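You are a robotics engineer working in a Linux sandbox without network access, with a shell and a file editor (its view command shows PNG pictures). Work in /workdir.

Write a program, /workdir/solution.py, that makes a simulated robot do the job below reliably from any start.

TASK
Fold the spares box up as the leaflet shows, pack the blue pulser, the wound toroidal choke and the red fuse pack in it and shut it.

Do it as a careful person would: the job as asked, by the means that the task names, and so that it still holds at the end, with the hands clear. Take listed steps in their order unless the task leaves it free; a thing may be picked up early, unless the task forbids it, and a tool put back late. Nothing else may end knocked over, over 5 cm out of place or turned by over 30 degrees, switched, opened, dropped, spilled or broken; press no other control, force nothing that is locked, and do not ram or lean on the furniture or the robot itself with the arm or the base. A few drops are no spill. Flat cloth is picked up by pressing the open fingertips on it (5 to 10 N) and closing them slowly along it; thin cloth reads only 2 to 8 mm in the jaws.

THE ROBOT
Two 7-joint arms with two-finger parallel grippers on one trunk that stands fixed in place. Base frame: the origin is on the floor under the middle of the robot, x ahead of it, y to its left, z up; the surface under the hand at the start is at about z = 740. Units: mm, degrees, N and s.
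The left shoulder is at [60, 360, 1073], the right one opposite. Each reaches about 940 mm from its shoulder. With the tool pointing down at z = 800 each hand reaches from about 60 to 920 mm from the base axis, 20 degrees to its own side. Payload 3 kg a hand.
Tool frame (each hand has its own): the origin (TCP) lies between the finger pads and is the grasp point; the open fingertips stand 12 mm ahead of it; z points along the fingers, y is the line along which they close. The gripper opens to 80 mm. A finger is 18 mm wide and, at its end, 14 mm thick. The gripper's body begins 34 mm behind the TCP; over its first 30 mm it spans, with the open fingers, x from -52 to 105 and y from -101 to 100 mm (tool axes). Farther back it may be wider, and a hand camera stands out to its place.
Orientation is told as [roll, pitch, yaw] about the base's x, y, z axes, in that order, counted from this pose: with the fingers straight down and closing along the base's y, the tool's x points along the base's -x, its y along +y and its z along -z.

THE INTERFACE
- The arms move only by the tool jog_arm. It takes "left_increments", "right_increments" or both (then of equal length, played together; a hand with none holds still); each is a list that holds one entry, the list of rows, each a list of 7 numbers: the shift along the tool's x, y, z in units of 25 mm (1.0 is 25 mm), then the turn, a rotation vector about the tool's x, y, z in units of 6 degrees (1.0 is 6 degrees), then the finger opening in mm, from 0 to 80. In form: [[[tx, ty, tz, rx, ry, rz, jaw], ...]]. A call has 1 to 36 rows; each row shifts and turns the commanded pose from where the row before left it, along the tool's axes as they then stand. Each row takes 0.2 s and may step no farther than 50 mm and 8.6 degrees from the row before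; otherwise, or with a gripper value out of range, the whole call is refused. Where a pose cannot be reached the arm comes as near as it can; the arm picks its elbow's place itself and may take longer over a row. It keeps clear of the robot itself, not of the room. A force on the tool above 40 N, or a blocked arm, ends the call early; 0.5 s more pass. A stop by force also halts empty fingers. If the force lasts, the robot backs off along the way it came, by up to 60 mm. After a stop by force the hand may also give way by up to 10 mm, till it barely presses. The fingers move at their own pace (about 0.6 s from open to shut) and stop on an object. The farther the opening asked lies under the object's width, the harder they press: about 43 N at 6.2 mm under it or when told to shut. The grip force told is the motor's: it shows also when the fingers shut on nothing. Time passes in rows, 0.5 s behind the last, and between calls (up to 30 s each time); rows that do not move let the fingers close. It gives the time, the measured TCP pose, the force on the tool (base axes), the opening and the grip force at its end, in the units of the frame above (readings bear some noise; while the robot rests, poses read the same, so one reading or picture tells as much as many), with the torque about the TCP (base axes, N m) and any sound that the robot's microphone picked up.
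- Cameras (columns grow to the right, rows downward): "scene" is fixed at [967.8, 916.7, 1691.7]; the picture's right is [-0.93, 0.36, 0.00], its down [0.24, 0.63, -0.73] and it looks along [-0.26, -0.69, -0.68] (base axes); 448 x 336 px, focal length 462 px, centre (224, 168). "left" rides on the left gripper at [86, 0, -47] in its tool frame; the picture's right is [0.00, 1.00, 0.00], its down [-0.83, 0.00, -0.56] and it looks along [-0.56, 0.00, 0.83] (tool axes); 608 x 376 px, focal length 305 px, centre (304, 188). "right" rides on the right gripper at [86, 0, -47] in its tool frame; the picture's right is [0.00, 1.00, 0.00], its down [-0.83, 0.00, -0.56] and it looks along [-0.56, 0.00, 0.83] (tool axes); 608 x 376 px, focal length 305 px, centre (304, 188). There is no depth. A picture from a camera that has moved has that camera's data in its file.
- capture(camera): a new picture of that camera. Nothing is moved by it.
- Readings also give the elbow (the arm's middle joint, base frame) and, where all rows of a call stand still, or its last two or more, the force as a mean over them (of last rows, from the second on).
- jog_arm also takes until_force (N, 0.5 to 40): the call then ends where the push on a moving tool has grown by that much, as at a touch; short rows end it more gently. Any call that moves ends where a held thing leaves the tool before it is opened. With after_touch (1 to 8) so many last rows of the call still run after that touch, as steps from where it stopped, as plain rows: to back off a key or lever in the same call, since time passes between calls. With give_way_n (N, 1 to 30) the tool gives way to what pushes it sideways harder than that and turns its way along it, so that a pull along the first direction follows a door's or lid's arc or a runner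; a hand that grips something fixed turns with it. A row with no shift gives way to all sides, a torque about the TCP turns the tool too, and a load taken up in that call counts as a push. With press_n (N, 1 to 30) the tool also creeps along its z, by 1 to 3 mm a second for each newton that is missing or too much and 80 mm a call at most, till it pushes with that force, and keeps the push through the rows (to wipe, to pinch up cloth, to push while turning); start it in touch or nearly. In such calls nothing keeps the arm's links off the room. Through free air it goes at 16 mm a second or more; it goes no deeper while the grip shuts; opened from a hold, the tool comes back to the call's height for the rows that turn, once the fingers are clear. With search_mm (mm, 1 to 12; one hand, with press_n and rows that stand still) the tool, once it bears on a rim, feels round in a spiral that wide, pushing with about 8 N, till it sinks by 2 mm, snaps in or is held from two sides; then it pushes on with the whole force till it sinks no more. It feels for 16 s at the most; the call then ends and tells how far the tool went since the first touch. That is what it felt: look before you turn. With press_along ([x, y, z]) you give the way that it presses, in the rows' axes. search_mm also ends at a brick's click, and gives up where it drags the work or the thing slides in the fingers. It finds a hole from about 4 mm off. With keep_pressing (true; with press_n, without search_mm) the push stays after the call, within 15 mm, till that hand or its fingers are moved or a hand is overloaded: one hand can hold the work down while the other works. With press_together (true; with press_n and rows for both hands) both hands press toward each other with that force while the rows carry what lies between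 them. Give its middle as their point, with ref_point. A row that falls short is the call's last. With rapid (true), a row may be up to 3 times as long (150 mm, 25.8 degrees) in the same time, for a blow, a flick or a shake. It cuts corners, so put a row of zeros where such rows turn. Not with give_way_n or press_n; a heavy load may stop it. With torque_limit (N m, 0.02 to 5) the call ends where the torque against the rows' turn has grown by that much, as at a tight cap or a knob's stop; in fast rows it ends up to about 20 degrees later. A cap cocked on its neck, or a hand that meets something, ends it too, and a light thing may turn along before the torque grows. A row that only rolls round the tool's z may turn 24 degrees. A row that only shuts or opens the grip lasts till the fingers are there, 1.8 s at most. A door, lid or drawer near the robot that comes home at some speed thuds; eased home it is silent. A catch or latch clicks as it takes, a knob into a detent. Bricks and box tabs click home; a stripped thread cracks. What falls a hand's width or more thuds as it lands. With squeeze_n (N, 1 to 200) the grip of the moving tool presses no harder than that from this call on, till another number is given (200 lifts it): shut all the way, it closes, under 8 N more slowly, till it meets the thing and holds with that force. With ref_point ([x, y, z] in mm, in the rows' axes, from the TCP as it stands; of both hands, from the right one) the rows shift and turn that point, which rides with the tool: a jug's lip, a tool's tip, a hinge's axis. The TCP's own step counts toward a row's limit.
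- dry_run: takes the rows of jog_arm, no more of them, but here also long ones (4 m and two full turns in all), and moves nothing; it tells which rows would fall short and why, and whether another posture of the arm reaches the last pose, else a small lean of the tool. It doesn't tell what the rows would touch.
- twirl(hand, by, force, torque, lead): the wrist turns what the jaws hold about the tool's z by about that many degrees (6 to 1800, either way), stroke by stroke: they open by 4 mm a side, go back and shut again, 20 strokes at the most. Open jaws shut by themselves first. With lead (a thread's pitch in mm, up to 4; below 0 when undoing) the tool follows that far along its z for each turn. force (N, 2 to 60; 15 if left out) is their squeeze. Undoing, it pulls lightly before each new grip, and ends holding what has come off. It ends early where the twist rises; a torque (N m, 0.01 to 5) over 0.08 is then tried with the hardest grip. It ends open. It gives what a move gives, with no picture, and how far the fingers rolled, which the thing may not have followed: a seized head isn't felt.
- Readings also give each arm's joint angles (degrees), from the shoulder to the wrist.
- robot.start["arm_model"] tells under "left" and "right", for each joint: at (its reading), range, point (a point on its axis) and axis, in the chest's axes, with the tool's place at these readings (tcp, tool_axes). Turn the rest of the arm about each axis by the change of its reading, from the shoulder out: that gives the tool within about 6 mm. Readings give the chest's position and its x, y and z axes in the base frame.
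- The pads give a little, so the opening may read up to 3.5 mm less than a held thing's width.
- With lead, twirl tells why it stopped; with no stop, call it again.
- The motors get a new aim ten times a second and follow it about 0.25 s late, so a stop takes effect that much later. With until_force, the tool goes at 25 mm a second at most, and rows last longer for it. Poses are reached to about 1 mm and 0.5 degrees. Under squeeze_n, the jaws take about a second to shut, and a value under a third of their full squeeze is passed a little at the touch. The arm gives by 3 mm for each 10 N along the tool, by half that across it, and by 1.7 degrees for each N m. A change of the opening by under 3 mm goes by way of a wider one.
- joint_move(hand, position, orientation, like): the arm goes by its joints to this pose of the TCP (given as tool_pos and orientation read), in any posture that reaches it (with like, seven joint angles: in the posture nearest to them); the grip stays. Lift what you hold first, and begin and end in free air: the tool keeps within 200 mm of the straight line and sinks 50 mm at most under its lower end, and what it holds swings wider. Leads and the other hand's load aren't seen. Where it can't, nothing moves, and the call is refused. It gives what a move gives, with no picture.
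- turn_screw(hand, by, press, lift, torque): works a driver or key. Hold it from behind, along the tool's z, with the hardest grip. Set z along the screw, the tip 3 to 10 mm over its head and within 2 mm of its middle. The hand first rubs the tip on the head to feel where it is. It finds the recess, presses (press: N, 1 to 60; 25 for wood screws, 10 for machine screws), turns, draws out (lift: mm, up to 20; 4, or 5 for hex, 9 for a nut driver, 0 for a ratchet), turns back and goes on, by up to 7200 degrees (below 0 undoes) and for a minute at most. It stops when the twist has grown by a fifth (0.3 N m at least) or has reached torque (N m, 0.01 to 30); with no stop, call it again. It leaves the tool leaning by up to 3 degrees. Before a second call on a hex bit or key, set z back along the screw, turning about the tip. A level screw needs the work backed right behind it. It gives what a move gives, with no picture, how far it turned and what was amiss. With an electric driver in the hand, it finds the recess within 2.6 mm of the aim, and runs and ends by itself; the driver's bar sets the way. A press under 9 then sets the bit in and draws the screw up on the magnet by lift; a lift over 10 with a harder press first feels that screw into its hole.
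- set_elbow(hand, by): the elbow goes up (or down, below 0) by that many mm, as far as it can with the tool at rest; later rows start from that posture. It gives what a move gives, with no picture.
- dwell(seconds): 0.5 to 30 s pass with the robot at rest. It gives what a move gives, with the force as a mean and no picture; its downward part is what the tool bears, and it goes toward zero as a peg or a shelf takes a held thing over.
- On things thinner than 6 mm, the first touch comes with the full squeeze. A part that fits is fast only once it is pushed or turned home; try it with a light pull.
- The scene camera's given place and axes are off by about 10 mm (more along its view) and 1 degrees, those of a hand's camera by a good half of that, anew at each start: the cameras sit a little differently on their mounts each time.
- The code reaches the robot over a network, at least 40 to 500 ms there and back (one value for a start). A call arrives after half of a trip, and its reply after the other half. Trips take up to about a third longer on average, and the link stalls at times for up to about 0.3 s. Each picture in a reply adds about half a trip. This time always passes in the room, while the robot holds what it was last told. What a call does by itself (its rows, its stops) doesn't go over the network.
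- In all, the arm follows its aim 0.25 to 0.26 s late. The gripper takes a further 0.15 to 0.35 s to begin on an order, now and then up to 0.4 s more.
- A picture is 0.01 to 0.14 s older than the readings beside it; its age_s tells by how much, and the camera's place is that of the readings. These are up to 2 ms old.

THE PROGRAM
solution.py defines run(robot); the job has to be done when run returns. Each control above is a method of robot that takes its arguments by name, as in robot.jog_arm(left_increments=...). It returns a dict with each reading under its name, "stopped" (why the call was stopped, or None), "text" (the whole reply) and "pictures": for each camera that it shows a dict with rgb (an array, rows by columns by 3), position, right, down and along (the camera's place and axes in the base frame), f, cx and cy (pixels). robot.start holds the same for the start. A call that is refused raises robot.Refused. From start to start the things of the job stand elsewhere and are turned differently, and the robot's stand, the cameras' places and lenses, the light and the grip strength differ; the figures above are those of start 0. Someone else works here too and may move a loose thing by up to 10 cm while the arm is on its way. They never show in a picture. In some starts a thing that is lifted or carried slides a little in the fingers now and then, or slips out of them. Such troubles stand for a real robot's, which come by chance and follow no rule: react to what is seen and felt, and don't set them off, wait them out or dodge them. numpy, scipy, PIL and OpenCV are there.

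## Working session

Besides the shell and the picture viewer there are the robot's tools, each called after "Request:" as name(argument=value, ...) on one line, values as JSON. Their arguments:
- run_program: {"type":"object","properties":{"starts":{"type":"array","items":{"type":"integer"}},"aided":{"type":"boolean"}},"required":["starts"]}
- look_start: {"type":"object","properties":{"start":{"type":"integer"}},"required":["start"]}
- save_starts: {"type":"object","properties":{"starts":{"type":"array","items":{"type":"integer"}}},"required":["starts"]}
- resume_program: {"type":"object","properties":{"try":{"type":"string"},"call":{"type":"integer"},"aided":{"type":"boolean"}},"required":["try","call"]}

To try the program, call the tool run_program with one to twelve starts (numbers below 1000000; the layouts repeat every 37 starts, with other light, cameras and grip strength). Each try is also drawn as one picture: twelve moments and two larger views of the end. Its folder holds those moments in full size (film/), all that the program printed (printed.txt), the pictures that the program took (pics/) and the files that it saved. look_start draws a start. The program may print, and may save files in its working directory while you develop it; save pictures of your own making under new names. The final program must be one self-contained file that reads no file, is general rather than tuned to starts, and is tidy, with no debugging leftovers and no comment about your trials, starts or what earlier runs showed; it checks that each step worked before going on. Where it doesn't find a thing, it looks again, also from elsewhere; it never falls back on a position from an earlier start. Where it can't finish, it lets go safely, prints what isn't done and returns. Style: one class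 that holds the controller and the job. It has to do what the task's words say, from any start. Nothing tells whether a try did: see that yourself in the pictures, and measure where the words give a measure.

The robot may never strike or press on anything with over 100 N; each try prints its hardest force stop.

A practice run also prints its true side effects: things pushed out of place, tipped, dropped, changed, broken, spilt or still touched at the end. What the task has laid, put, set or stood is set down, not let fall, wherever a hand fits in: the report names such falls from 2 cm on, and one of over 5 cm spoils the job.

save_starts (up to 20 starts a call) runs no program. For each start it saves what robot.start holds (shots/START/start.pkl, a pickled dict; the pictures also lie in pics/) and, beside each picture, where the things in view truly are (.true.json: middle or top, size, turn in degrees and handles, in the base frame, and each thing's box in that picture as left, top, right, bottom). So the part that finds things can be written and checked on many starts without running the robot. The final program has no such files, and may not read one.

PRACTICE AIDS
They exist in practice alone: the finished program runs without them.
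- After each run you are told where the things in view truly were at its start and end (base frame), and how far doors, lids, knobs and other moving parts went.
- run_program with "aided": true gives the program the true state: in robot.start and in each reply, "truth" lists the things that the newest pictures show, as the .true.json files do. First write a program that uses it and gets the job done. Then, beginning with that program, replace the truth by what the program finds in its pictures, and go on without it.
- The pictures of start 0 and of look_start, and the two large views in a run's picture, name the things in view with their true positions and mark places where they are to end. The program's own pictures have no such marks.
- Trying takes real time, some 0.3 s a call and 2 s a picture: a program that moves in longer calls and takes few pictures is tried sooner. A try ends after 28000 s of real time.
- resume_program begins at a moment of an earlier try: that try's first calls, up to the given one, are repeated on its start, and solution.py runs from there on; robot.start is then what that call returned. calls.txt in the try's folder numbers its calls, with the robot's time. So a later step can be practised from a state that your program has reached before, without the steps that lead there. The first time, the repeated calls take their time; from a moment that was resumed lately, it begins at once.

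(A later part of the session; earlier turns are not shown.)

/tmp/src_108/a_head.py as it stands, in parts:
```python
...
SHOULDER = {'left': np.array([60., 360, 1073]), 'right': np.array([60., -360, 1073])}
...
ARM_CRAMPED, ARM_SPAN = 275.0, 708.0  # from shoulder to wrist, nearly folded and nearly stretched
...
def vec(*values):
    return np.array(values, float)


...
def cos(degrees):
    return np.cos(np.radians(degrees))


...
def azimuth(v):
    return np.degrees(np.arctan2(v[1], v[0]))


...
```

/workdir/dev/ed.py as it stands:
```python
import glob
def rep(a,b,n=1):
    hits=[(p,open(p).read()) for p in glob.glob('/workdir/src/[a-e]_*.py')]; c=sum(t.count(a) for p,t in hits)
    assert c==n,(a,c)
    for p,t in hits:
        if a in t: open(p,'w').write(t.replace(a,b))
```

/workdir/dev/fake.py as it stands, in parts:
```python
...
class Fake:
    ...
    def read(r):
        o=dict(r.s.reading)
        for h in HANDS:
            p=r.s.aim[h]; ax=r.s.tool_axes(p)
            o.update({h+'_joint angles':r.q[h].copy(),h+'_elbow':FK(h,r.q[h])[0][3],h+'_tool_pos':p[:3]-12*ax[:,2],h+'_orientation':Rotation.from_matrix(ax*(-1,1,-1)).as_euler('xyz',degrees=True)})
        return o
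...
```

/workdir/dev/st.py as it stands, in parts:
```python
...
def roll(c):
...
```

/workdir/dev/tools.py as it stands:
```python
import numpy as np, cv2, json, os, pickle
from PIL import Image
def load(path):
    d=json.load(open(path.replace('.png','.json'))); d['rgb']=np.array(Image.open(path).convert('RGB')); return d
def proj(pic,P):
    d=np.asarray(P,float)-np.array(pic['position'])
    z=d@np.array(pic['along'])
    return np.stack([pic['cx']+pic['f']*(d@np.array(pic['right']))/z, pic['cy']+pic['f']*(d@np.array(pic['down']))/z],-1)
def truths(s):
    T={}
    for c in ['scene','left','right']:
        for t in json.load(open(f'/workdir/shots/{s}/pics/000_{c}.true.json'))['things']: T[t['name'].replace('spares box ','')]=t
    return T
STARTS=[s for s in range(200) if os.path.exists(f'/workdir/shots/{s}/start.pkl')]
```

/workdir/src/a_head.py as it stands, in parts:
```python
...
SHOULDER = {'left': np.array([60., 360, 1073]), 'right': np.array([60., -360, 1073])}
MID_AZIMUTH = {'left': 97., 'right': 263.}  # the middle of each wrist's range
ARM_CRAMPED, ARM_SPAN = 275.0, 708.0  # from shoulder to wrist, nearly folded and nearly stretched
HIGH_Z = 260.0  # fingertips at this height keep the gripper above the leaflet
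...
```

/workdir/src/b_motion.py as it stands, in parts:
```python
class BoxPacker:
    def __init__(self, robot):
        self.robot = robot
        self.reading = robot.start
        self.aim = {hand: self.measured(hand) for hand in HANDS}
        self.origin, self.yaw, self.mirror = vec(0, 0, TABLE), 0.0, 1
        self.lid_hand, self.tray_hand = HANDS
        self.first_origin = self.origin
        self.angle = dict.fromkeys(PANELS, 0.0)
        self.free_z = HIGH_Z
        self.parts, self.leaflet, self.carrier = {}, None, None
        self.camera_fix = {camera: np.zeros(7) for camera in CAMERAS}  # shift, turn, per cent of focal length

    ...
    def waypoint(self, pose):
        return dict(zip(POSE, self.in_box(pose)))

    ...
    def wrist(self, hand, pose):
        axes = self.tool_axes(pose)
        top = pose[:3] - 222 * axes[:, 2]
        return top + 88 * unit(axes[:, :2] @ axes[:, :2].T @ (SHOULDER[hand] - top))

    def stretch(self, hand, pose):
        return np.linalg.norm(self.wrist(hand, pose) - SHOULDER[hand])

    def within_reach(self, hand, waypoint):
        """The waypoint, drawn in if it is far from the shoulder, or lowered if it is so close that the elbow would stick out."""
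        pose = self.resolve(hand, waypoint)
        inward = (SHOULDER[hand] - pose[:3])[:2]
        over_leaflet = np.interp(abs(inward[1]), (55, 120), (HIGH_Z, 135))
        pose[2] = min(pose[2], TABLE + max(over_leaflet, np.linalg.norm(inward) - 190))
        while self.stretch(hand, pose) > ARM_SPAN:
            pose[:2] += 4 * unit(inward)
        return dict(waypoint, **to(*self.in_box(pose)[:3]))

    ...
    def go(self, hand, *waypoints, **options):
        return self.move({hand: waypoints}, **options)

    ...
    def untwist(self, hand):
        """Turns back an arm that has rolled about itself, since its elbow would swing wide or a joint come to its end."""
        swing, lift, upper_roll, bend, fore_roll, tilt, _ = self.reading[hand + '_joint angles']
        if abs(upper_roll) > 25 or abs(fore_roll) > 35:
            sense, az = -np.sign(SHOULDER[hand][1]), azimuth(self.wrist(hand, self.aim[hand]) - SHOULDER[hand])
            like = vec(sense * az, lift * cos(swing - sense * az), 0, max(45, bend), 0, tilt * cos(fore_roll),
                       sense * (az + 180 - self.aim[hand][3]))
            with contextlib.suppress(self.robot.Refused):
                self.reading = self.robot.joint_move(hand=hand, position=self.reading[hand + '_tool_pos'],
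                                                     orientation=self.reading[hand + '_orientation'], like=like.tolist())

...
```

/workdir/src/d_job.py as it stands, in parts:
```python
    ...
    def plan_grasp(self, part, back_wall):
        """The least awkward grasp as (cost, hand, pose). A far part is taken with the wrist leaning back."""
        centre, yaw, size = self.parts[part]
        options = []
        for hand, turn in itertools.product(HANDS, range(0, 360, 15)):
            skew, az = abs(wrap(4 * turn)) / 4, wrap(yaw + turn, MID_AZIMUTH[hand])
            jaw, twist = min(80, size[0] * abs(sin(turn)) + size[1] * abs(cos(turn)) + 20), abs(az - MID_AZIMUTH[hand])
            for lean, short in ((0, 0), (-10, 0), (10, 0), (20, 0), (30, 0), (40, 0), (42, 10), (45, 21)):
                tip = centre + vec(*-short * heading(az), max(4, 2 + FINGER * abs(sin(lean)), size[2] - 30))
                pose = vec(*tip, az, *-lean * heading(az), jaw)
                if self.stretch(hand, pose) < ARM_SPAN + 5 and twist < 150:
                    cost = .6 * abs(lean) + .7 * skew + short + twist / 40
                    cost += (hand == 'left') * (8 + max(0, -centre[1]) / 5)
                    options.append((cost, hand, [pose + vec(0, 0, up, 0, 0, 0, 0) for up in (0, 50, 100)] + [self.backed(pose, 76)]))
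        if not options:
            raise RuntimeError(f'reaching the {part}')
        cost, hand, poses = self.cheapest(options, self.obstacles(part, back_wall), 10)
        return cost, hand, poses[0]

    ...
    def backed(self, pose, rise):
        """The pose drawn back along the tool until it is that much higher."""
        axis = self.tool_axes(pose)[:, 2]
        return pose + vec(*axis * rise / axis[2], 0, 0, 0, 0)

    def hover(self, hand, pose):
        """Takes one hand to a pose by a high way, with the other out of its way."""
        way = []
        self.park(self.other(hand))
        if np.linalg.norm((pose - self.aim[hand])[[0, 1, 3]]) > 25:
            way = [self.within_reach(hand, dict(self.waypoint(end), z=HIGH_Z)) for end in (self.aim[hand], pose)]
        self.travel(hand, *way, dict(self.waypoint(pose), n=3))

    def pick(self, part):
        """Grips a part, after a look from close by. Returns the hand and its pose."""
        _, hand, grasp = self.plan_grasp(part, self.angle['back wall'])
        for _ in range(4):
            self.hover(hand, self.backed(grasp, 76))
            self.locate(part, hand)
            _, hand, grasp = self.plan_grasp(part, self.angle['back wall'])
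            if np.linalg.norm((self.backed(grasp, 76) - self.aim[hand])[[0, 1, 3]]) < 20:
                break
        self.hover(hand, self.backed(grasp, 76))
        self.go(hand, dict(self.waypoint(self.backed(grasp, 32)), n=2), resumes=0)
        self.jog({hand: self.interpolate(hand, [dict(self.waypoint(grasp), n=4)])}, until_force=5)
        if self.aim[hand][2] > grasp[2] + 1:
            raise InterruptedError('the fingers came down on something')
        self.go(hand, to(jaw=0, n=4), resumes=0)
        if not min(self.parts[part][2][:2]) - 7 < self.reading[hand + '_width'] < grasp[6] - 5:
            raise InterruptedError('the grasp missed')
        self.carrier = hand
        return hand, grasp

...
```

```bash
cd /workdir; cp -r src /tmp/src_113; cat > /tmp/e.py <<'E'
exec(open('/workdir/dev/ed.py').read())
rep('''    def within_reach(self, hand, waypoint):''','''    def roll(self, hand, pose):
        """About what the arm's last joint reads at a pose."""
        return np.sign(SHOULDER[hand][1]) * (pose[3] - 180 - azimuth(self.wrist(hand, pose) - SHOULDER[hand]))

    def within_reach(self, hand, waypoint):''')
rep('''            sense, az = -np.sign(SHOULDER[hand][1]), azimuth(self.wrist(hand, self.aim[hand]) - SHOULDER[hand])
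            like = vec(sense * az, lift * cos(swing - sense * az), 0, max(45, bend), 0, tilt * cos(fore_roll),
                       sense * (az + 180 - self.aim[hand][3]))
''','''            az = -np.sign(SHOULDER[hand][1]) * azimuth(self.wrist(hand, self.aim[hand]) - SHOULDER[hand])
            like = vec(az, lift * cos(swing - az), 0, max(45, bend), 0, tilt * cos(fore_roll), self.roll(hand, self.aim[hand]))
''')
rep('''MID_AZIMUTH = {'left': 97., 'right': 263.}  # the middle of each wrist's range
''','''MID_ROLL = -45.0  # the middle of the last joint's range
MID_AZIMUTH = {'left': 97., 'right': 263.}  # a camera's azimuth at that roll, with the hand over the box
''')
rep('''                if self.stretch(hand, pose) < ARM_SPAN + 5 and twist < 150:
                    cost = .6 * abs(lean) + .7 * skew + short + twist / 40
''','''                if self.stretch(hand, pose) < ARM_SPAN + 5 and max(twist, abs(self.roll(hand, pose) - MID_ROLL)) < 150:
                    cost = .6 * abs(lean) + .7 * skew + short + twist / 40
                    cost += 30 * sum(abs(pose - failed)[:4].max() < 10 for failed in self.failed_grasps)
''')
rep('''        self.hover(hand, self.backed(grasp, 76))
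        self.go(hand, dict(self.waypoint(self.backed(grasp, 32))''','''        self.failed_grasps.append(grasp)
        self.hover(hand, self.backed(grasp, 76))
        self.go(hand, dict(self.waypoint(self.backed(grasp, 32))''')
rep('''        self.carrier = hand
        return hand, grasp''','''        self.carrier, self.failed_grasps = hand, []
        return hand, grasp''')
rep('''        self.parts, self.leaflet, self.carrier = {}, None, None
''','''        self.parts, self.leaflet = {}, None
        self.carrier, self.failed_grasps = None, []
''')
E
python3 /tmp/e.py; sed -i 's/failed_grasps/tried_grasps/g; s/for failed in/for tried in/; s/pose - failed/pose - tried/' src/*.py; export OMP_NUM_THREADS=1; (python3 dev/paper.py "$(cat dev/ALL)" 0,1,2,3,4,5,6,8,9,10,11,12,13,14,15,16,17,18 | sed 's/^\([0-9]*\) .*|/\1/' > /tmp/p1 &  python3 dev/paper.py "$(cat dev/ALL)" 19,20,21,22,23,24,25,26,27,28,29,30,31,32,33,34,35,36,44 | sed 's/^\([0-9]*\) .*|/\1/' > /tmp/p2; wait); cat /tmp/p1 /tmp/p2
```

```text
0 bL20/34+3* bR10/7+2 wR0/1+1 rR0/0+3
1 bR0/0+2 wR30/18+2 rR10/7+2
2 bL20/22+3* bR10/7+2 wR0/3+2 rR0/1+2
3 bL30/50+3* bR10/7+2 wR10/43+3 rR0/0+3
4 bR0/1+2 wR0/1+2 rR10/27+2
5 bR10/8+1 wR0/1+1 rR0/4+1
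6 bL30/29+3* bR10/7+2 wR0/0+1 rR0/1+3
8 bL40/45+3z104* bR10/7+2 wR0/3+2 rR0/2+1
9 bL30/29+3* bR10/8+2 wR10/7+1 rR10/6+3
10 bR0/1+2 wR0/1+5 rR0/0+1
11 bL20/22+2 wR10/7+2 rR20/14+4
12 bL10/26+2* bR10/7+2 wR0/3+2 rR0/0+2
13 bR20/30+3 wR20/13+2 rR10/13+1
14 bR10/8+1 wR0/2+2 rR20/12+1
15 bR0/1+3 wR0/1+2 rR10/6+1
16 bR30/29+2 wR0/1+2 rR20/12+1
17 bL40/35+6z104 wR10/6+1 rR0/1+3
18 bR10/6+1 wR0/1+2 rR0/1+2
19 bR30/20+4 wR10/7+2 rL0/63+1
20 bR0/0+2* bR10/6+2 wR0/11+2 rR20/13+1
21 bR0/3+2 wR0/1+1 rR0/3+3
22 bR0/0+2 wR0/0+2 rL0/47+2
23 bR0/0+2 wR20/38+3 rR20/12+1
24 bR20/15+4 wR10/8+2 rR0/2+2
25 bR0/1+2 wR0/1+3 rL0/65+2
26 bR0/3+4 wR0/0+2 rR10/6+1
27 bR10/7+3 wR20/12+2 rR0/0+1
28 bR20/14+4 wR0/0+1 rR10/32+2
29 bL20/34+4* bR10/8+2 wR0/2+2 rR0/46+3
30 bL20/22+2* bR10/6+2 wR10/10+2 rR0/0+1
31 bR10/7+2 wR0/1+2 rR0/2+4
32 bR10/9+2 wL0/9+1 rR10/9+2
33 bR10/7+3 wR0/0+2 rR10/10+3
34 bR0/2+2 wR20/15+3 rR0/1+3
35 bR10/7+2 wR10/6+2 rR0/4+2
36 bL40/45+3z104* bR10/7+2 wR0/0+1 rR0/0+2
44 bR30/20+2* bR10/6+2 wR0/14+2 rR10/15+2
```

```bash
cd /workdir; dev/mk 's.run()' Logged
```

```text
(no output)
```

Request:
run_program(starts=[231,267,295,276,262,265,278,279,284,286,274,294], aided=true)

```text
start 231: the program ran to its end; ended at 617 s after 295 calls; force stops 4, the hardest at 40 N; side effects: none; picture: runs/115_start231/film.png
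truly, at the start (base frame, mm): spares box middle [583.0, 85.0, 741.0], turned -36.0 degrees; blue pulser middle [919.0, 198.0, 750.0], turned -107.0 degrees; spares box inside top [584.0, 87.0, 743.0], turned -36.0 degrees; wound toroidal choke middle [712.0, -49.0, 750.0], turned -165.0 degrees; red fuse pack middle [579.0, -192.0, 750.0], turned 102.0 degrees; leaflet middle [838.0, -160.0, 873.0], turned -136.0 degrees; spares box right front ear middle [608.0, -62.0, 741.0], turned to -0.0 degrees (shut 90.0, open 0.0); spares box inner wall middle [491.0, -43.0, 741.0], turned to 0.0 degrees (shut 90.0, open 0.0); spares box left back ear middle [557.0, 230.0, 741.0], turned to 0.0 degrees (shut 90.0, open 0.0); spares box wall top middle [507.0, -21.0, 741.0], turned to -0.0 degrees (shut 90.0, open 0.0); spares box front wall middle [523.0, 1.0, 741.0], turned to -0.0 degrees (shut 90.0, open 0.0); spares box left lid wing middle [625.0, 307.0, 741.0], turned to 0.0 degrees (shut 90.0, open 0.0); spares box right side middle [669.0, 24.0, 741.0], turned to 0.0 degrees (shut 90.0, open 0.0); spares box left side middle [497.0, 147.0, 741.0], turned to 0.0 degrees (shut 90.0, open 0.0); spares box back wall middle [643.0, 169.0, 741.0], turned to -0.0 degrees (shut 90.0, open 0.0); spares box lid middle [700.0, 249.0, 741.0], turned to 0.0 degrees (shut 90.0, open 0.0)
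truly, at the end (base frame, mm): spares box wall top middle [447.0, -96.0, 790.0], turned to 81.7 degrees (shut 90.0, open 0.0); spares box lid middle [502.0, -34.0, 791.0], turned to 91.5 degrees (shut 90.0, open 0.0); spares box lid flap middle [453.0, -90.0, 773.0], turned to 87.9 degrees (shut 90.0, open 0.0); spares box inner wall middle [450.0, -93.0, 767.0], turned to 97.4 degrees (shut 90.0, open 0.0); spares box front wall middle [445.0, -99.0, 766.0], turned to 89.5 degrees (shut 90.0, open 0.0); spares box right lid wing middle [556.0, -86.0, 773.0], turned to 98.0 degrees (shut 90.0, open 0.0); spares box back wall middle [551.0, 20.0, 766.0], turned to 87.3 degrees (shut 90.0, open 0.0); spares box right side middle [558.0, -94.0, 766.0], turned to 89.8 degrees (shut 90.0, open 0.0); spares box left lid wing middle [445.0, 13.0, 773.0], turned to 98.7 degrees (shut 90.0, open 0.0); spares box left side middle [437.0, 15.0, 766.0], turned to 89.2 degrees (shut 90.0, open 0.0); leaflet middle [838.0, -160.0, 873.0], turned -136.0 degrees
truly, parts that move: spares box right front ear turns from 90 (shut) to 0 (open) degrees: -0 at the start, -54.4 to 90.2 on the way, 89.6 at the end; spares box inner wall turns from 90 (shut) to 0 (open) degrees: 0 at the start, 0 to 137.8 on the way, 97.4 at the end; spares box left back ear turns from 90 (shut) to 0 (open) degrees: 0 at the start, -41.9 to 94.4 on the way, 89.4 at the end; spares box wall top turns from 90 (shut) to 0 (open) degrees: -0 at the start, -0 to 86 on the way, 81.7 at the end; spares box front wall turns from 90 (shut) to 0 (open) degrees: -0 at the start, -0.2 to 90.6 on the way, 89.5 at the end; spares box left lid wing turns from 90 (shut) to 0 (open) degrees: 0 at the start, -0.1 to 172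 on the way, 98.7 at the end; spares box right side turns from 90 (shut) to 0 (open) degrees: 0 at the start, 0 to 153.9 on the way, 89.8 at the end; spares box left side turns from 90 (shut) to 0 (open) degrees: 0 at the start, 0 to 150.4 on the way, 89.2 at the end

start 267: the program ran to its end; ended at 639 s after 313 calls; force stops 2, the hardest at 40 N; side effects: none; picture: runs/115_start267/film.png
truly, at the start (base frame, mm): spares box middle [548.0, 30.0, 741.0], turned -43.0 degrees; blue pulser middle [921.0, 164.0, 750.0], turned -28.0 degrees; spares box inside top [549.0, 31.0, 743.0], turned -43.0 degrees; wound toroidal choke middle [760.0, -79.0, 750.0], turned -130.0 degrees; red fuse pack middle [649.0, -165.0, 750.0], turned -97.0 degrees; spares box left back ear middle [540.0, 177.0, 741.0], turned to 0.0 degrees (shut 90.0, open 0.0); spares box left lid wing middle [616.0, 245.0, 741.0], turned to 0.0 degrees (shut 90.0, open 0.0); spares box back wall middle [618.0, 106.0, 741.0], turned to -0.0 degrees (shut 90.0, open 0.0); spares box left side middle [470.0, 102.0, 741.0], turned to 0.0 degrees (shut 90.0, open 0.0); spares box lid middle [684.0, 178.0, 741.0], turned to 0.0 degrees (shut 90.0, open 0.0); spares box right front ear middle [555.0, -119.0, 741.0], turned to -0.0 degrees (shut 90.0, open 0.0); leaflet middle [858.0, -201.0, 873.0], turned -135.0 degrees; spares box right side middle [626.0, -41.0, 741.0], turned to 0.0 degrees (shut 90.0, open 0.0); spares box lid flap middle [748.0, 247.0, 741.0], turned to 0.0 degrees (shut 90.0, open 0.0); spares box right back ear middle [695.0, 34.0, 741.0], turned to 0.0 degrees (shut 90.0, open 0.0); spares box left front ear middle [400.0, 24.0, 741.0], turned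 to -0.0 degrees (shut 90.0, open 0.0)
truly, at the end (base frame, mm): spares box wall top middle [463.0, -95.0, 790.0], turned to 85.3 degrees (shut 90.0, open 0.0); spares box lid middle [516.0, -32.0, 790.0], turned to 92.2 degrees (shut 90.0, open 0.0); spares box lid flap middle [468.0, -89.0, 771.0], turned to 87.3 degrees (shut 90.0, open 0.0); spares box inner wall middle [465.0, -92.0, 766.0], turned to 93.9 degrees (shut 90.0, open 0.0); spares box front wall middle [460.0, -98.0, 766.0], turned to 89.4 degrees (shut 90.0, open 0.0); spares box right lid wing middle [571.0, -82.0, 772.0], turned to 98.2 degrees (shut 90.0, open 0.0); spares box back wall middle [563.0, 24.0, 766.0], turned to 87.4 degrees (shut 90.0, open 0.0); spares box right side middle [574.0, -90.0, 766.0], turned to 89.8 degrees (shut 90.0, open 0.0); spares box left lid wing middle [457.0, 14.0, 772.0], turned to 98.3 degrees (shut 90.0, open 0.0); spares box left side middle [449.0, 15.0, 766.0], turned to 89.3 degrees (shut 90.0, open 0.0); leaflet middle [858.0, -201.0, 873.0], turned -135.0 degrees; small toroid middle [832.0, 401.0, 757.0], turned -135.0 degrees
truly, parts that move: spares box left back ear turns from 90 (shut) to 0 (open) degrees: 0 at the start, -49.6 to 93.1 on the way, 89.4 at the end; spares box left lid wing turns from 90 (shut) to 0 (open) degrees: 0 at the start, -0.1 to 172 on the way, 98.3 at the end; spares box back wall turns from 90 (shut) to 0 (open) degrees: -0 at the start, -1.1 to 90.5 on the way, 87.4 at the end; spares box left side turns from 90 (shut) to 0 (open) degrees: 0 at the start, 0 to 152.3 on the way, 89.3 at the end; spares box lid turns from 90 (shut) to 0 (open) degrees: 0 at the start, -0.4 to 92.2 on the way, 92.2 at the end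; spares box right front ear turns from 90 (shut) to 0 (open) degrees: -0 at the start, -38.8 to 92.9 on the way, 89.6 at the end; spares box right side turns from 90 (shut) to 0 (open) degrees: 0 at the start, 0 to 149.6 on the way, 89.8 at the end; spares box lid flap turns from 90 (shut) to 0 (open) degrees: 0 at the start, 0 to 122.5 on the way, 87.3 at the end

start 295: the program ran to its end; ended at 622 s after 301 calls; force stops 4, the hardest at 40 N; side effects: none; picture: runs/115_start295/film.png
truly, at the start (base frame, mm): spares box middle [588.0, 109.0, 741.0], turned -45.0 degrees; blue pulser middle [876.0, 24.0, 750.0], turned 69.0 degrees; spares box inside top [589.0, 110.0, 743.0], turned -45.0 degrees; wound toroidal choke middle [732.0, -69.0, 750.0], turned 166.0 degrees; red fuse pack middle [619.0, -121.0, 750.0], turned 176.0 degrees; spares box left side middle [513.0, 183.0, 741.0], turned to 0.0 degrees (shut 90.0, open 0.0); spares box left back ear middle [585.0, 256.0, 741.0], turned to 0.0 degrees (shut 90.0, open 0.0); spares box left front ear middle [439.0, 109.0, 741.0], turned to -0.0 degrees (shut 90.0, open 0.0); leaflet middle [880.0, -203.0, 873.0], turned -132.0 degrees; spares box back wall middle [660.0, 182.0, 741.0], turned to -0.0 degrees (shut 90.0, open 0.0); spares box left lid wing middle [664.0, 321.0, 741.0], turned to 0.0 degrees (shut 90.0, open 0.0); spares box front wall middle [515.0, 36.0, 741.0], turned to -0.0 degrees (shut 90.0, open 0.0); spares box wall top middle [496.0, 16.0, 741.0], turned to -0.0 degrees (shut 90.0, open 0.0); spares box right front ear middle [588.0, -40.0, 741.0], turned to -0.0 degrees (shut 90.0, open 0.0); spares box inner wall middle [477.0, -3.0, 741.0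], turned to 0.0 degrees (shut 90.0, open 0.0); spares box lid middle [730.0, 252.0, 741.0], turned to 0.0 degrees (shut 90.0, open 0.0)
truly, at the end (base frame, mm): spares box wall top middle [448.0, -53.0, 790.0], turned to 82.2 degrees (shut 90.0, open 0.0); spares box lid middle [506.0, 7.0, 789.0], turned to 92.7 degrees (shut 90.0, open 0.0); spares box lid flap middle [454.0, -47.0, 770.0], turned to 86.9 degrees (shut 90.0, open 0.0); spares box inner wall middle [451.0, -50.0, 767.0], turned to 96.8 degrees (shut 90.0, open 0.0); spares box front wall middle [446.0, -55.0, 766.0], turned to 89.5 degrees (shut 90.0, open 0.0); spares box back wall middle [556.0, 60.0, 766.0], turned to 87.4 degrees (shut 90.0, open 0.0); spares box right lid wing middle [558.0, -46.0, 771.0], turned to 98.2 degrees (shut 90.0, open 0.0); spares box right side middle [560.0, -54.0, 766.0], turned to 90.3 degrees (shut 90.0, open 0.0); spares box left lid wing middle [450.0, 56.0, 771.0], turned to 98.1 degrees (shut 90.0, open 0.0); spares box left side middle [442.0, 59.0, 766.0], turned to 89.3 degrees (shut 90.0, open 0.0); small toroid middle [837.0, 408.0, 757.0], turned -137.0 degrees; leaflet middle [880.0, -203.0, 873.0], turned -132.0 degrees
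truly, parts that move: spares box left side turns from 90 (shut) to 0 (open) degrees: 0 at the start, 0 to 155.4 on the way, 89.3 at the end; spares box left back ear turns from 90 (shut) to 0 (open) degrees: 0 at the start, -60.2 to 94.1 on the way, 89.4 at the end; spares box left front ear turns from 90 (shut) to 0 (open) degrees: -0 at the start, -60.2 to 90.4 on the way, 89.6 at the end; spares box back wall turns from 90 (shut) to 0 (open) degrees: -0 at the start, -0.5 to 90.5 on the way, 87.4 at the end; spares box left lid wing turns from 90 (shut) to 0 (open) degrees: 0 at the start, 0 to 167 on the way, 98.1 at the end; spares box front wall turns from 90 (shut) to 0 (open) degrees: -0 at the start, -0.1 to 90.7 on the way, 89.5 at the end; spares box wall top turns from 90 (shut) to 0 (open) degrees: -0 at the start, -0 to 85.5 on the way, 82.2 at the end; spares box right front ear turns from 90 (shut) to 0 (open) degrees: -0 at the start, -49.1 to 90.7 on the way, 89.6 at the end

start 276: the program ran to its end; ended at 711 s after 288 calls; force stops 0; side effects: none; picture: runs/115_start276/film.png
truly, at the start (base frame, mm): spares box middle [503.0, 61.0, 741.0], turned -24.0 degrees; blue pulser middle [933.0, 293.0, 750.0], turned -18.0 degrees; spares box inside top [503.0, 62.0, 743.0], turned -24.0 degrees; wound toroidal choke middle [752.0, 45.0, 750.0], turned -107.0 degrees; red fuse pack middle [605.0, -213.0, 750.0], turned 125.0 degrees; spares box lid middle [585.0, 244.0, 741.0], turned to -0.0 degrees (shut 90.0, open 0.0); spares box left lid wing middle [499.0, 286.0, 741.0], turned to 0.0 degrees (shut 90.0, open 0.0); spares box back wall middle [545.0, 155.0, 741.0], turned to -0.0 degrees (shut 90.0, open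 0.0); spares box right front ear middle [556.0, -78.0, 741.0], turned to -0.0 degrees (shut 90.0, open 0.0); spares box left back ear middle [448.0, 197.0, 741.0], turned to 0.0 degrees (shut 90.0, open 0.0); spares box lid flap middle [623.0, 329.0, 741.0], turned to 0.0 degrees (shut 90.0, open 0.0); spares box right lid wing middle [673.0, 208.0, 741.0], turned to 0.0 degrees (shut 90.0, open 0.0); spares box right back ear middle [641.0, 111.0, 741.0], turned to 0.0 degrees (shut 90.0, open 0.0); spares box inner wall middle [438.0, -83.0, 741.0], turned to -0.0 degrees (shut 90.0, open 0.0); spares box wall top middle [449.0, -59.0, 741.0], turned to -0.0 degrees (shut 90.0, open 0.0); spares box left side middle [406.0, 104.0, 741.0], turned to 0.0 degrees (shut 90.0, open 0.0)
truly, at the end (base frame, mm): spares box wall top middle [454.0, -77.0, 790.0], turned to 83.7 degrees (shut 90.0, open 0.0); spares box lid middle [490.0, -2.0, 788.0], turned to 93.9 degrees (shut 90.0, open 0.0); spares box inner wall middle [455.0, -73.0, 767.0], turned to 95.4 degrees (shut 90.0, open 0.0); spares box lid flap middle [457.0, -69.0, 766.0], turned to 85.8 degrees (shut 90.0, open 0.0); spares box front wall middle [452.0, -80.0, 766.0], turned to 89.4 degrees (shut 90.0, open 0.0); spares box back wall middle [522.0, 63.0, 766.0], turned to 87.5 degrees (shut 90.0, open 0.0); spares box right lid wing middle [556.0, -37.0, 769.0], turned to 98.2 degrees (shut 90.0, open 0.0); spares box right side middle [560.0, -44.0, 766.0], turned to 89.6 degrees (shut 90.0, open 0.0); spares box left lid wing middle [422.0, 28.0, 769.0], turned to 98.3 degrees (shut 90.0, open 0.0); spares box left side middle [414.0, 27.0, 766.0], turned to 89.5 degrees (shut 90.0, open 0.0);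 leaflet middle [910.0, -70.0, 873.0], turned -129.0 degrees
truly, parts that move: spares box lid turns from 90 (shut) to 0 (open) degrees: -0 at the start, -0.6 to 93.9 on the way, 93.9 at the end; spares box left lid wing turns from 90 (shut) to 0 (open) degrees: 0 at the start, 0 to 172 on the way, 98.3 at the end; spares box back wall turns from 90 (shut) to 0 (open) degrees: -0 at the start, -1.1 to 90.5 on the way, 87.5 at the end; spares box right front ear turns from 90 (shut) to 0 (open) degrees: -0 at the start, -36.9 to 91 on the way, 89.6 at the end; spares box left back ear turns from 90 (shut) to 0 (open) degrees: 0 at the start, -30.9 to 91 on the way, 89.6 at the end; spares box lid flap turns from 90 (shut) to 0 (open) degrees: 0 at the start, 0 to 122.7 on the way, 85.8 at the end; spares box right lid wing turns from 90 (shut) to 0 (open) degrees: 0 at the start, 0 to 171.2 on the way, 98.2 at the end; spares box right back ear turns from 90 (shut) to 0 (open) degrees: 0 at the start, -36.9 to 93.1 on the way, 89.4 at the end

start 262: the program ran to its end; ended at 660 s after 286 calls; force stops 0; side effects: none; picture: runs/115_start262/film.png
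truly, at the start (base frame, mm): spares box middle [572.0, 82.0, 741.0], turned -59.0 degrees; blue pulser middle [883.0, 86.0, 750.0], turned -49.0 degrees; spares box inside top [574.0, 83.0, 743.0], turned -59.0 degrees; wound toroidal choke middle [775.0, -4.0, 750.0], turned -177.0 degrees; red fuse pack middle [513.0, -185.0, 750.0], turned 100.0 degrees; spares box left back ear middle [605.0, 226.0, 741.0], turned to 0.0 degrees (shut 90.0, open 0.0); spares box left lid wing middle [697.0, 270.0, 741.0], turned to 0.0 degrees (shut 90.0, open 0.0); spares box back wall middle [660.0, 136.0, 741.0], turned to -0.0 degrees (shut 90.0, open 0.0); spares box left side middle [517.0, 173.0, 741.0], turned to 0.0 degrees (shut 90.0, open 0.0); spares box lid middle [744.0, 187.0, 741.0], turned to 0.0 degrees (shut 90.0, open 0.0); spares box lid flap middle [824.0, 235.0, 741.0], turned to 0.0 degrees (shut 90.0, open 0.0); small toroid middle [832.0, 401.0, 757.0], turned -135.0 degrees; spares box right front ear middle [537.0, -62.0, 741.0], turned to -0.0 degrees (shut 90.0, open 0.0); spares box right lid wing middle [796.0, 107.0, 741.0], turned to 0.0 degrees (shut 90.0, open 0.0); spares box right back ear middle [715.0, 46.0, 741.0], turned to 0.0 degrees (shut 90.0, open 0.0); spares box left front ear middle [428.0, 118.0, 741.0], turned to -0.0 degrees (shut 90.0, open 0.0)
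truly, at the end (base frame, mm): spares box wall top middle [440.0, -9.0, 790.0], turned to 84.1 degrees (shut 90.0, open 0.0); spares box lid middle [509.0, 38.0, 790.0], turned to 92.0 degrees (shut 90.0, open 0.0); spares box lid flap middle [447.0, -5.0, 772.0], turned to 87.5 degrees (shut 90.0, open 0.0); spares box inner wall middle [443.0, -7.0, 767.0], turned to 95.0 degrees (shut 90.0, open 0.0); spares box front wall middle [437.0, -11.0, 766.0], turned to 89.4 degrees (shut 90.0, open 0.0); spares box right lid wing middle [548.0, -26.0, 772.0], turned to 98.9 degrees (shut 90.0, open 0.0); spares box back wall middle [569.0, 79.0, 766.0], turned to 87.3 degrees (shut 90.0, open 0.0); spares box right side middle [549.0, -34.0, 766.0], turned to 89.6 degrees (shut 90.0, open 0.0); spares box left lid wing middle [464.0, 97.0, 772.0], turned to 98.6 degrees (shut 90.0, open 0.0); spares box left side middle [457.0, 101.0, 766.0], turned to 89.3 degrees (shut 90.0, open 0.0); leaflet middle [903.0, -110.0, 873.0], turned -135.0 degrees; small toroid middle [832.0, 401.0, 757.0], turned -135.0 degrees
truly, parts that move: spares box left back ear turns from 90 (shut) to 0 (open) degrees: 0 at the start, -49.3 to 92.6 on the way, 89.4 at the end; spares box left lid wing turns from 90 (shut) to 0 (open) degrees: 0 at the start, 0 to 172 on the way, 98.6 at the end; spares box back wall turns from 90 (shut) to 0 (open) degrees: -0 at the start, -1 to 90.5 on the way, 87.3 at the end; spares box left side turns from 90 (shut) to 0 (open) degrees: 0 at the start, 0 to 152.2 on the way, 89.3 at the end; spares box lid turns from 90 (shut) to 0 (open) degrees: 0 at the start, -0.4 to 92.4 on the way, 92 at the end; spares box lid flap turns from 90 (shut) to 0 (open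) degrees: 0 at the start, 0 to 123.2 on the way, 87.5 at the end; spares box right front ear turns from 90 (shut) to 0 (open) degrees: -0 at the start, -57.9 to 92.1 on the way, 89.6 at the end; spares box right lid wing turns from 90 (shut) to 0 (open) degrees: 0 at the start, 0 to 172 on the way, 98.9 at the end

start 265: the program ran to its end; ended at 617 s after 295 calls; force stops 1, the hardest at 40 N; side effects: none; picture: runs/115_start265/film.png
truly, at the start (base frame, mm): spares box middle [543.0, 48.0, 741.0], turned -58.0 degrees; blue pulser middle [872.0, 63.0, 750.0], turned 59.0 degrees; spares box inside top [545.0, 49.0, 743.0], turned -58.0 degrees; wound toroidal choke middle [612.0, -147.0, 750.0], turned -180.0 degrees; red fuse pack middle [770.0, -56.0, 750.0], turned -134.0 degrees; spares box right front ear middle [509.0, -97.0, 741.0], turned to -0.0 degrees (shut 90.0, open 0.0); spares box left back ear middle [575.0, 192.0, 741.0], turned to 0.0 degrees (shut 90.0, open 0.0); spares box left side middle [488.0, 138.0, 741.0], turned to 0.0 degrees (shut 90.0, open 0.0); spares box right side middle [599.0, -42.0, 741.0], turned to 0.0 degrees (shut 90.0, open 0.0); spares box back wall middle [631.0, 102.0, 741.0], turned to -0.0 degrees (shut 90.0, open 0.0); spares box left lid wing middle [667.0, 236.0, 741.0], turned to 0.0 degrees (shut 90.0, open 0.0); spares box inner wall middle [409.0, -35.0, 741.0], turned to 0.0 degrees (shut 90.0, open 0.0); spares box wall top middle [432.0, -21.0, 741.0], turned to -0.0 degrees (shut 90.0, open 0.0); spares box left front ear middle [399.0, 83.0, 741.0], turned to -0.0 degrees (shut 90.0, open 0.0); spares box front wall middle [455.0, -6.0, 741.0], turned to -0.0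 degrees (shut 90.0, open 0.0); spares box lid middle [715.0, 154.0, 741.0], turned to 0.0 degrees (shut 90.0, open 0.0)
truly, at the end (base frame, mm): spares box middle [484.0, 1.0, 741.0], turned -56.0 degrees; spares box wall top middle [421.0, -41.0, 790.0], turned to 82.7 degrees (shut 90.0, open 0.0); spares box lid middle [489.0, 4.0, 788.0], turned to 91.7 degrees (shut 90.0, open 0.0); spares box lid flap middle [427.0, -37.0, 767.0], turned to 88.4 degrees (shut 90.0, open 0.0); spares box inner wall middle [424.0, -39.0, 767.0], turned to 96.3 degrees (shut 90.0, open 0.0); spares box front wall middle [418.0, -43.0, 766.0], turned to 89.4 degrees (shut 90.0, open 0.0); spares box back wall middle [551.0, 45.0, 766.0], turned to 89.4 degrees (shut 90.0, open 0.0); spares box right lid wing middle [528.0, -59.0, 770.0], turned to 98.5 degrees (shut 90.0, open 0.0); spares box right side middle [530.0, -67.0, 766.0], turned to 89.5 degrees (shut 90.0, open 0.0); spares box left lid wing middle [446.0, 64.0, 770.0], turned to 98.5 degrees (shut 90.0, open 0.0); spares box left side middle [439.0, 69.0, 766.0], turned to 89.3 degrees (shut 90.0, open 0.0); leaflet middle [878.0, -208.0, 873.0], turned -133.0 degrees
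truly, parts that move: spares box right front ear turns from 90 (shut) to 0 (open) degrees: -0 at the start, -50.3 to 90.2 on the way, 89.6 at the end; spares box left back ear turns from 90 (shut) to 0 (open) degrees: 0 at the start, -41.9 to 93 on the way, 89.5 at the end; spares box left side turns from 90 (shut) to 0 (open) degrees: 0 at the start, 0 to 150.3 on the way, 89.3 at the end; spares box right side turns from 90 (shut) to 0 (open) degrees: 0 at the start, 0 to 152.6 on the way, 89.5 at the end; spares box back wall turns from 90 (shut) to 0 (open) degrees: -0 at the start, -0.5 to 90.5 on the way, 89.4 at the end; spares box left lid wing turns from 90 (shut) to 0 (open) degrees: 0 at the start, 0 to 172 on the way, 98.5 at the end; spares box inner wall turns from 90 (shut) to 0 (open) degrees: 0 at the start, 0 to 132.8 on the way, 96.3 at the end; spares box wall top turns from 90 (shut) to 0 (open) degrees: -0 at the start, -0 to 86.3 on the way, 82.7 at the end

start 278: the program ran to its end; ended at 782 s after 329 calls; force stops 0; side effects: none; picture: runs/115_start278/film.png
truly, at the start (base frame, mm): spares box middle [517.0, -79.0, 741.0], turned -102.0 degrees; blue pulser middle [907.0, -283.0, 750.0], turned -36.0 degrees; spares box inside top [518.0, -80.0, 743.0], turned -102.0 degrees; wound toroidal choke middle [746.0, -296.0, 750.0], turned -26.0 degrees; red fuse pack middle [328.0, -269.0, 750.0], turned 66.0 degrees; leaflet middle [541.0, -489.0, 873.0], turned -173.0 degrees; spares box left front ear middle [437.0, 46.0, 741.0], turned to -0.0 degrees (shut 90.0, open 0.0); spares box left side middle [539.0, 24.0, 741.0], turned to -0.0 degrees (shut 90.0, open 0.0); spares box front wall middle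 [416.0, -57.0, 741.0], turned to -0.0 degrees (shut 90.0, open 0.0); spares box wall top middle [389.0, -51.0, 741.0], turned to -0.0 degrees (shut 90.0, open 0.0); spares box inner wall middle [363.0, -46.0, 741.0], turned to 0.0 degrees (shut 90.0, open 0.0); spares box left back ear middle [639.0, 2.0, 741.0], turned to 0.0 degrees (shut 90.0, open 0.0); spares box back wall middle [618.0, -101.0, 741.0], turned to -0.0 degrees (shut 90.0, open 0.0); spares box right front ear middle [392.0, -160.0, 741.0], turned to -0.0 degrees (shut 90.0, open 0.0); spares box right side middle [494.0, -182.0, 741.0], turned to 0.0 degrees (shut 90.0, open 0.0); spares box right back ear middle [595.0, -204.0, 741.0], turned to 0.0 degrees (shut 90.0, open 0.0)
truly, at the end (base frame, mm): spares box wall top middle [280.0, -41.0, 790.0], turned to 82.2 degrees (shut 90.0, open 0.0); spares box lid middle [362.0, -54.0, 790.0], turned to 92.2 degrees (shut 90.0, open 0.0); spares box lid flap middle [288.0, -42.0, 771.0], turned to 87.4 degrees (shut 90.0, open 0.0); spares box inner wall middle [284.0, -42.0, 767.0], turned to 96.9 degrees (shut 90.0, open 0.0); spares box front wall middle [277.0, -41.0, 766.0], turned to 89.4 degrees (shut 90.0, open 0.0); spares box right lid wing middle [348.0, -126.0, 772.0], turned to 99.0 degrees (shut 90.0, open 0.0); spares box right side middle [343.0, -133.0, 766.0], turned to 89.4 degrees (shut 90.0, open 0.0); spares box back wall middle [434.0, -65.0, 766.0], turned to 87.4 degrees (shut 90.0, open 0.0); spares box left lid wing middle [370.0, 20.0, 772.0], turned to 99.0 degrees (shut 90.0, open 0.0); spares box left side middle [367.0, 28.0, 766.0], turned to 89.2 degrees (shut 90.0, open 0.0)
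truly, parts that move: spares box left front ear turns from 90 (shut) to 0 (open) degrees: -0 at the start, -46.4 to 90.1 on the way, 89.6 at the end; spares box left side turns from 90 (shut) to 0 (open) degrees: -0 at the start, -0 to 151.5 on the way, 89.2 at the end; spares box front wall turns from 90 (shut) to 0 (open) degrees: -0 at the start, -0.2 to 90.6 on the way, 89.4 at the end; spares box wall top turns from 90 (shut) to 0 (open) degrees: -0 at the start, -0 to 89 on the way, 82.2 at the end; spares box inner wall turns from 90 (shut) to 0 (open) degrees: 0 at the start, 0 to 137 on the way, 96.9 at the end; spares box left back ear turns from 90 (shut) to 0 (open) degrees: 0 at the start, -46.3 to 90 on the way, 89.4 at the end; spares box back wall turns from 90 (shut) to 0 (open) degrees: -0 at the start, -0.7 to 90.5 on the way, 87.4 at the end; spares box right front ear turns from 90 (shut) to 0 (open) degrees: -0 at the start, -60.9 to 92.3 on the way, 89.6 at the end

start 279: the program ran to its end; ended at 676 s after 320 calls; force stops 1, the hardest at 40 N; side effects: none; picture: runs/115_start279/film.png
truly, at the start (base frame, mm): spares box middle [504.0, -36.0, 741.0], turned -112.0 degrees; blue pulser middle [821.0, -183.0, 750.0], turned 78.0 degrees; spares box inside top [506.0, -36.0, 743.0], turned -112.0 degrees; wound toroidal choke middle [586.0, -227.0, 750.0], turned -120.0 degrees; red fuse pack middle [439.0, -223.0, 750.0], turned -123.0 degrees; spares box left front ear middle [448.0, 102.0, 741.0], turned to -0.0 degrees (shut 90.0, open 0.0); spares box left side middle [545.0, 62.0, 741.0], turned to 0.0 degrees (shut 90.0, open 0.0); spares box front wall middle [409.0, 4.0, 741.0], turned to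 -0.0 degrees (shut 90.0, open 0.0); spares box wall top middle [384.0, 14.0, 741.0], turned to -0.0 degrees (shut 90.0, open 0.0); spares box inner wall middle [359.0, 24.0, 741.0], turned to 0.0 degrees (shut 90.0, open 0.0); leaflet middle [607.0, -408.0, 873.0], turned 174.0 degrees; spares box left back ear middle [640.0, 23.0, 741.0], turned to 0.0 degrees (shut 90.0, open 0.0); spares box back wall middle [600.0, -75.0, 741.0], turned to -0.0 degrees (shut 90.0, open 0.0); spares box right front ear middle [367.0, -93.0, 741.0], turned to -0.0 degrees (shut 90.0, open 0.0); spares box right side middle [464.0, -134.0, 741.0], turned to 0.0 degrees (shut 90.0, open 0.0); spares box right back ear middle [559.0, -172.0, 741.0], turned to 0.0 degrees (shut 90.0, open 0.0)
truly, at the end (base frame, mm): spares box wall top middle [403.0, 16.0, 790.0], turned to 82.0 degrees (shut 90.0, open 0.0); spares box lid middle [476.0, -20.0, 789.0], turned to 91.2 degrees (shut 90.0, open 0.0); spares box lid flap middle [410.0, 12.0, 768.0], turned to 89.0 degrees (shut 90.0, open 0.0); spares box inner wall middle [406.0, 14.0, 767.0], turned to 97.1 degrees (shut 90.0, open 0.0); spares box front wall middle [400.0, 17.0, 766.0], turned to 89.5 degrees (shut 90.0, open 0.0); spares box back wall middle [543.0, -52.0, 766.0], turned to 89.6 degrees (shut 90.0, open 0.0); spares box left lid wing middle [506.0, 49.0, 770.0], turned to 98.7 degrees (shut 90.0, open 0.0); spares box left side middle [507.0, 56.0, 766.0], turned to 89.2 degrees (shut 90.0, open 0.0); spares box right lid wing middle [442.0, -85.0, 770.0], turned to 98.5 degrees (shut 90.0, open 0.0); spares box right side middle [436.0, -91.0, 766.0], turned to 89.2 degrees (shut 90.0, open 0.0); leaflet middle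 [607.0, -408.0, 873.0], turned 174.0 degrees
truly, parts that move: spares box left front ear turns from 90 (shut) to 0 (open) degrees: -0 at the start, -50.8 to 91 on the way, 89.6 at the end; spares box left side turns from 90 (shut) to 0 (open) degrees: 0 at the start, 0 to 152.7 on the way, 89.2 at the end; spares box front wall turns from 90 (shut) to 0 (open) degrees: -0 at the start, -0.2 to 90.6 on the way, 89.5 at the end; spares box wall top turns from 90 (shut) to 0 (open) degrees: -0 at the start, -0 to 87.7 on the way, 82 at the end; spares box inner wall turns from 90 (shut) to 0 (open) degrees: 0 at the start, 0 to 136.4 on the way, 97.1 at the end; spares box left back ear turns from 90 (shut) to 0 (open) degrees: 0 at the start, -50.8 to 89.6 on the way, 89.6 at the end; spares box back wall turns from 90 (shut) to 0 (open) degrees: -0 at the start, -1 to 90.5 on the way, 89.6 at the end; spares box right front ear turns from 90 (shut) to 0 (open) degrees: -0 at the start, -45.2 to 90.2 on the way, 89.6 at the end

start 284: the program ran to its end; ended at 684 s after 310 calls; force stops 3, the hardest at 40 N; side effects: none; picture: runs/115_start284/film.png
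truly, at the start (base frame, mm): spares box middle [541.0, -37.0, 741.0], turned -80.0 degrees; blue pulser middle [769.0, -202.0, 750.0], turned -125.0 degrees; spares box inside top [542.0, -37.0, 743.0], turned -80.0 degrees; wound toroidal choke middle [679.0, -194.0, 750.0], turned -137.0 degrees; red fuse pack middle [263.0, -281.0, 750.0], turned -46.0 degrees; leaflet middle [531.0, -386.0, 873.0], turned 176.0 degrees; spares box left back ear middle [624.0, 84.0, 741.0], turned to 0.0 degrees (shut 90.0, open 0.0); spares box left side middle [523.0, 67.0, 741.0], turned to 0.0 degrees (shut 90.0, open 0.0); spares box left lid wing middle [726.0, 91.0, 741.0], turned to 0.0 degrees (shut 90.0, open 0.0); spares box back wall middle [642.0, -20.0, 741.0], turned to -0.0 degrees (shut 90.0, open 0.0); spares box left front ear middle [420.0, 50.0, 741.0], turned to -0.0 degrees (shut 90.0, open 0.0); spares box lid middle [739.0, -4.0, 741.0], turned to 0.0 degrees (shut 90.0, open 0.0); spares box front wall middle [439.0, -54.0, 741.0], turned to -0.0 degrees (shut 90.0, open 0.0); spares box lid flap middle [831.0, 12.0, 741.0], turned to 0.0 degrees (shut 90.0, open 0.0); spares box right back ear middle [659.0, -124.0, 741.0], turned to 0.0 degrees (shut 90.0, open 0.0); spares box wall top middle [412.0, -59.0, 741.0], turned to -0.0 degrees (shut 90.0, open 0.0)
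truly, at the end (base frame, mm): spares box wall top middle [360.0, -85.0, 790.0], turned to 83.9 degrees (shut 90.0, open 0.0); spares box lid middle [440.0, -68.0, 787.0], turned to 92.5 degrees (shut 90.0, open 0.0); spares box inner wall middle [364.0, -84.0, 767.0], turned to 95.2 degrees (shut 90.0, open 0.0); spares box lid flap middle [368.0, -84.0, 765.0], turned to 87.6 degrees (shut 90.0, open 0.0); spares box front wall middle [357.0, -86.0, 766.0], turned to 89.4 degrees (shut 90.0, open 0.0); spares box back wall middle [513.0, -53.0, 766.0], turned to 89.3 degrees (shut 90.0, open 0.0); spares box right lid wing middle [453.0, -142.0, 769.0], turned to 98.5 degrees (shut 90.0, open 0.0); spares box right side middle [452.0, -149.0, 766.0], turned to 90.4 degrees (shut 90.0, open 0.0); spares box left lid wing middle [423.0, 4.0, 769.0], turned to 98.7 degrees (shut 90.0, open 0.0); spares box left side middle [418.0, 10.0, 766.0], turned to 89.4 degrees (shut 90.0, open 0.0); leaflet middle [531.0, -386.0, 873.0], turned 176.0 degrees; small toroid middle [922.0, 45.0, 757.0], turned 180.0 degrees
truly, parts that move: spares box left back ear turns from 90 (shut) to 0 (open) degrees: 0 at the start, -47.4 to 91.8 on the way, 89.5 at the end; spares box left side turns from 90 (shut) to 0 (open) degrees: 0 at the start, 0 to 151.7 on the way, 89.4 at the end; spares box left lid wing turns from 90 (shut) to 0 (open) degrees: 0 at the start, 0 to 172 on the way, 98.7 at the end; spares box back wall turns from 90 (shut) to 0 (open) degrees: -0 at the start, -1.1 to 90.5 on the way, 89.3 at the end; spares box left front ear turns from 90 (shut) to 0 (open) degrees: -0 at the start, -47.4 to 90.1 on the way, 89.6 at the end; spares box lid turns from 90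 (shut) to 0 (open) degrees: 0 at the start, -0.7 to 92.5 on the way, 92.5 at the end; spares box front wall turns from 90 (shut) to 0 (open) degrees: -0 at the start, -0.3 to 90.6 on the way, 89.4 at the end; spares box lid flap turns from 90 (shut) to 0 (open) degrees: 0 at the start, 0 to 122.4 on the way, 87.6 at the end

start 286: the program ran to its end; ended at 670 s after 293 calls; force stops 0; side effects: none; picture: runs/115_start286/film.png
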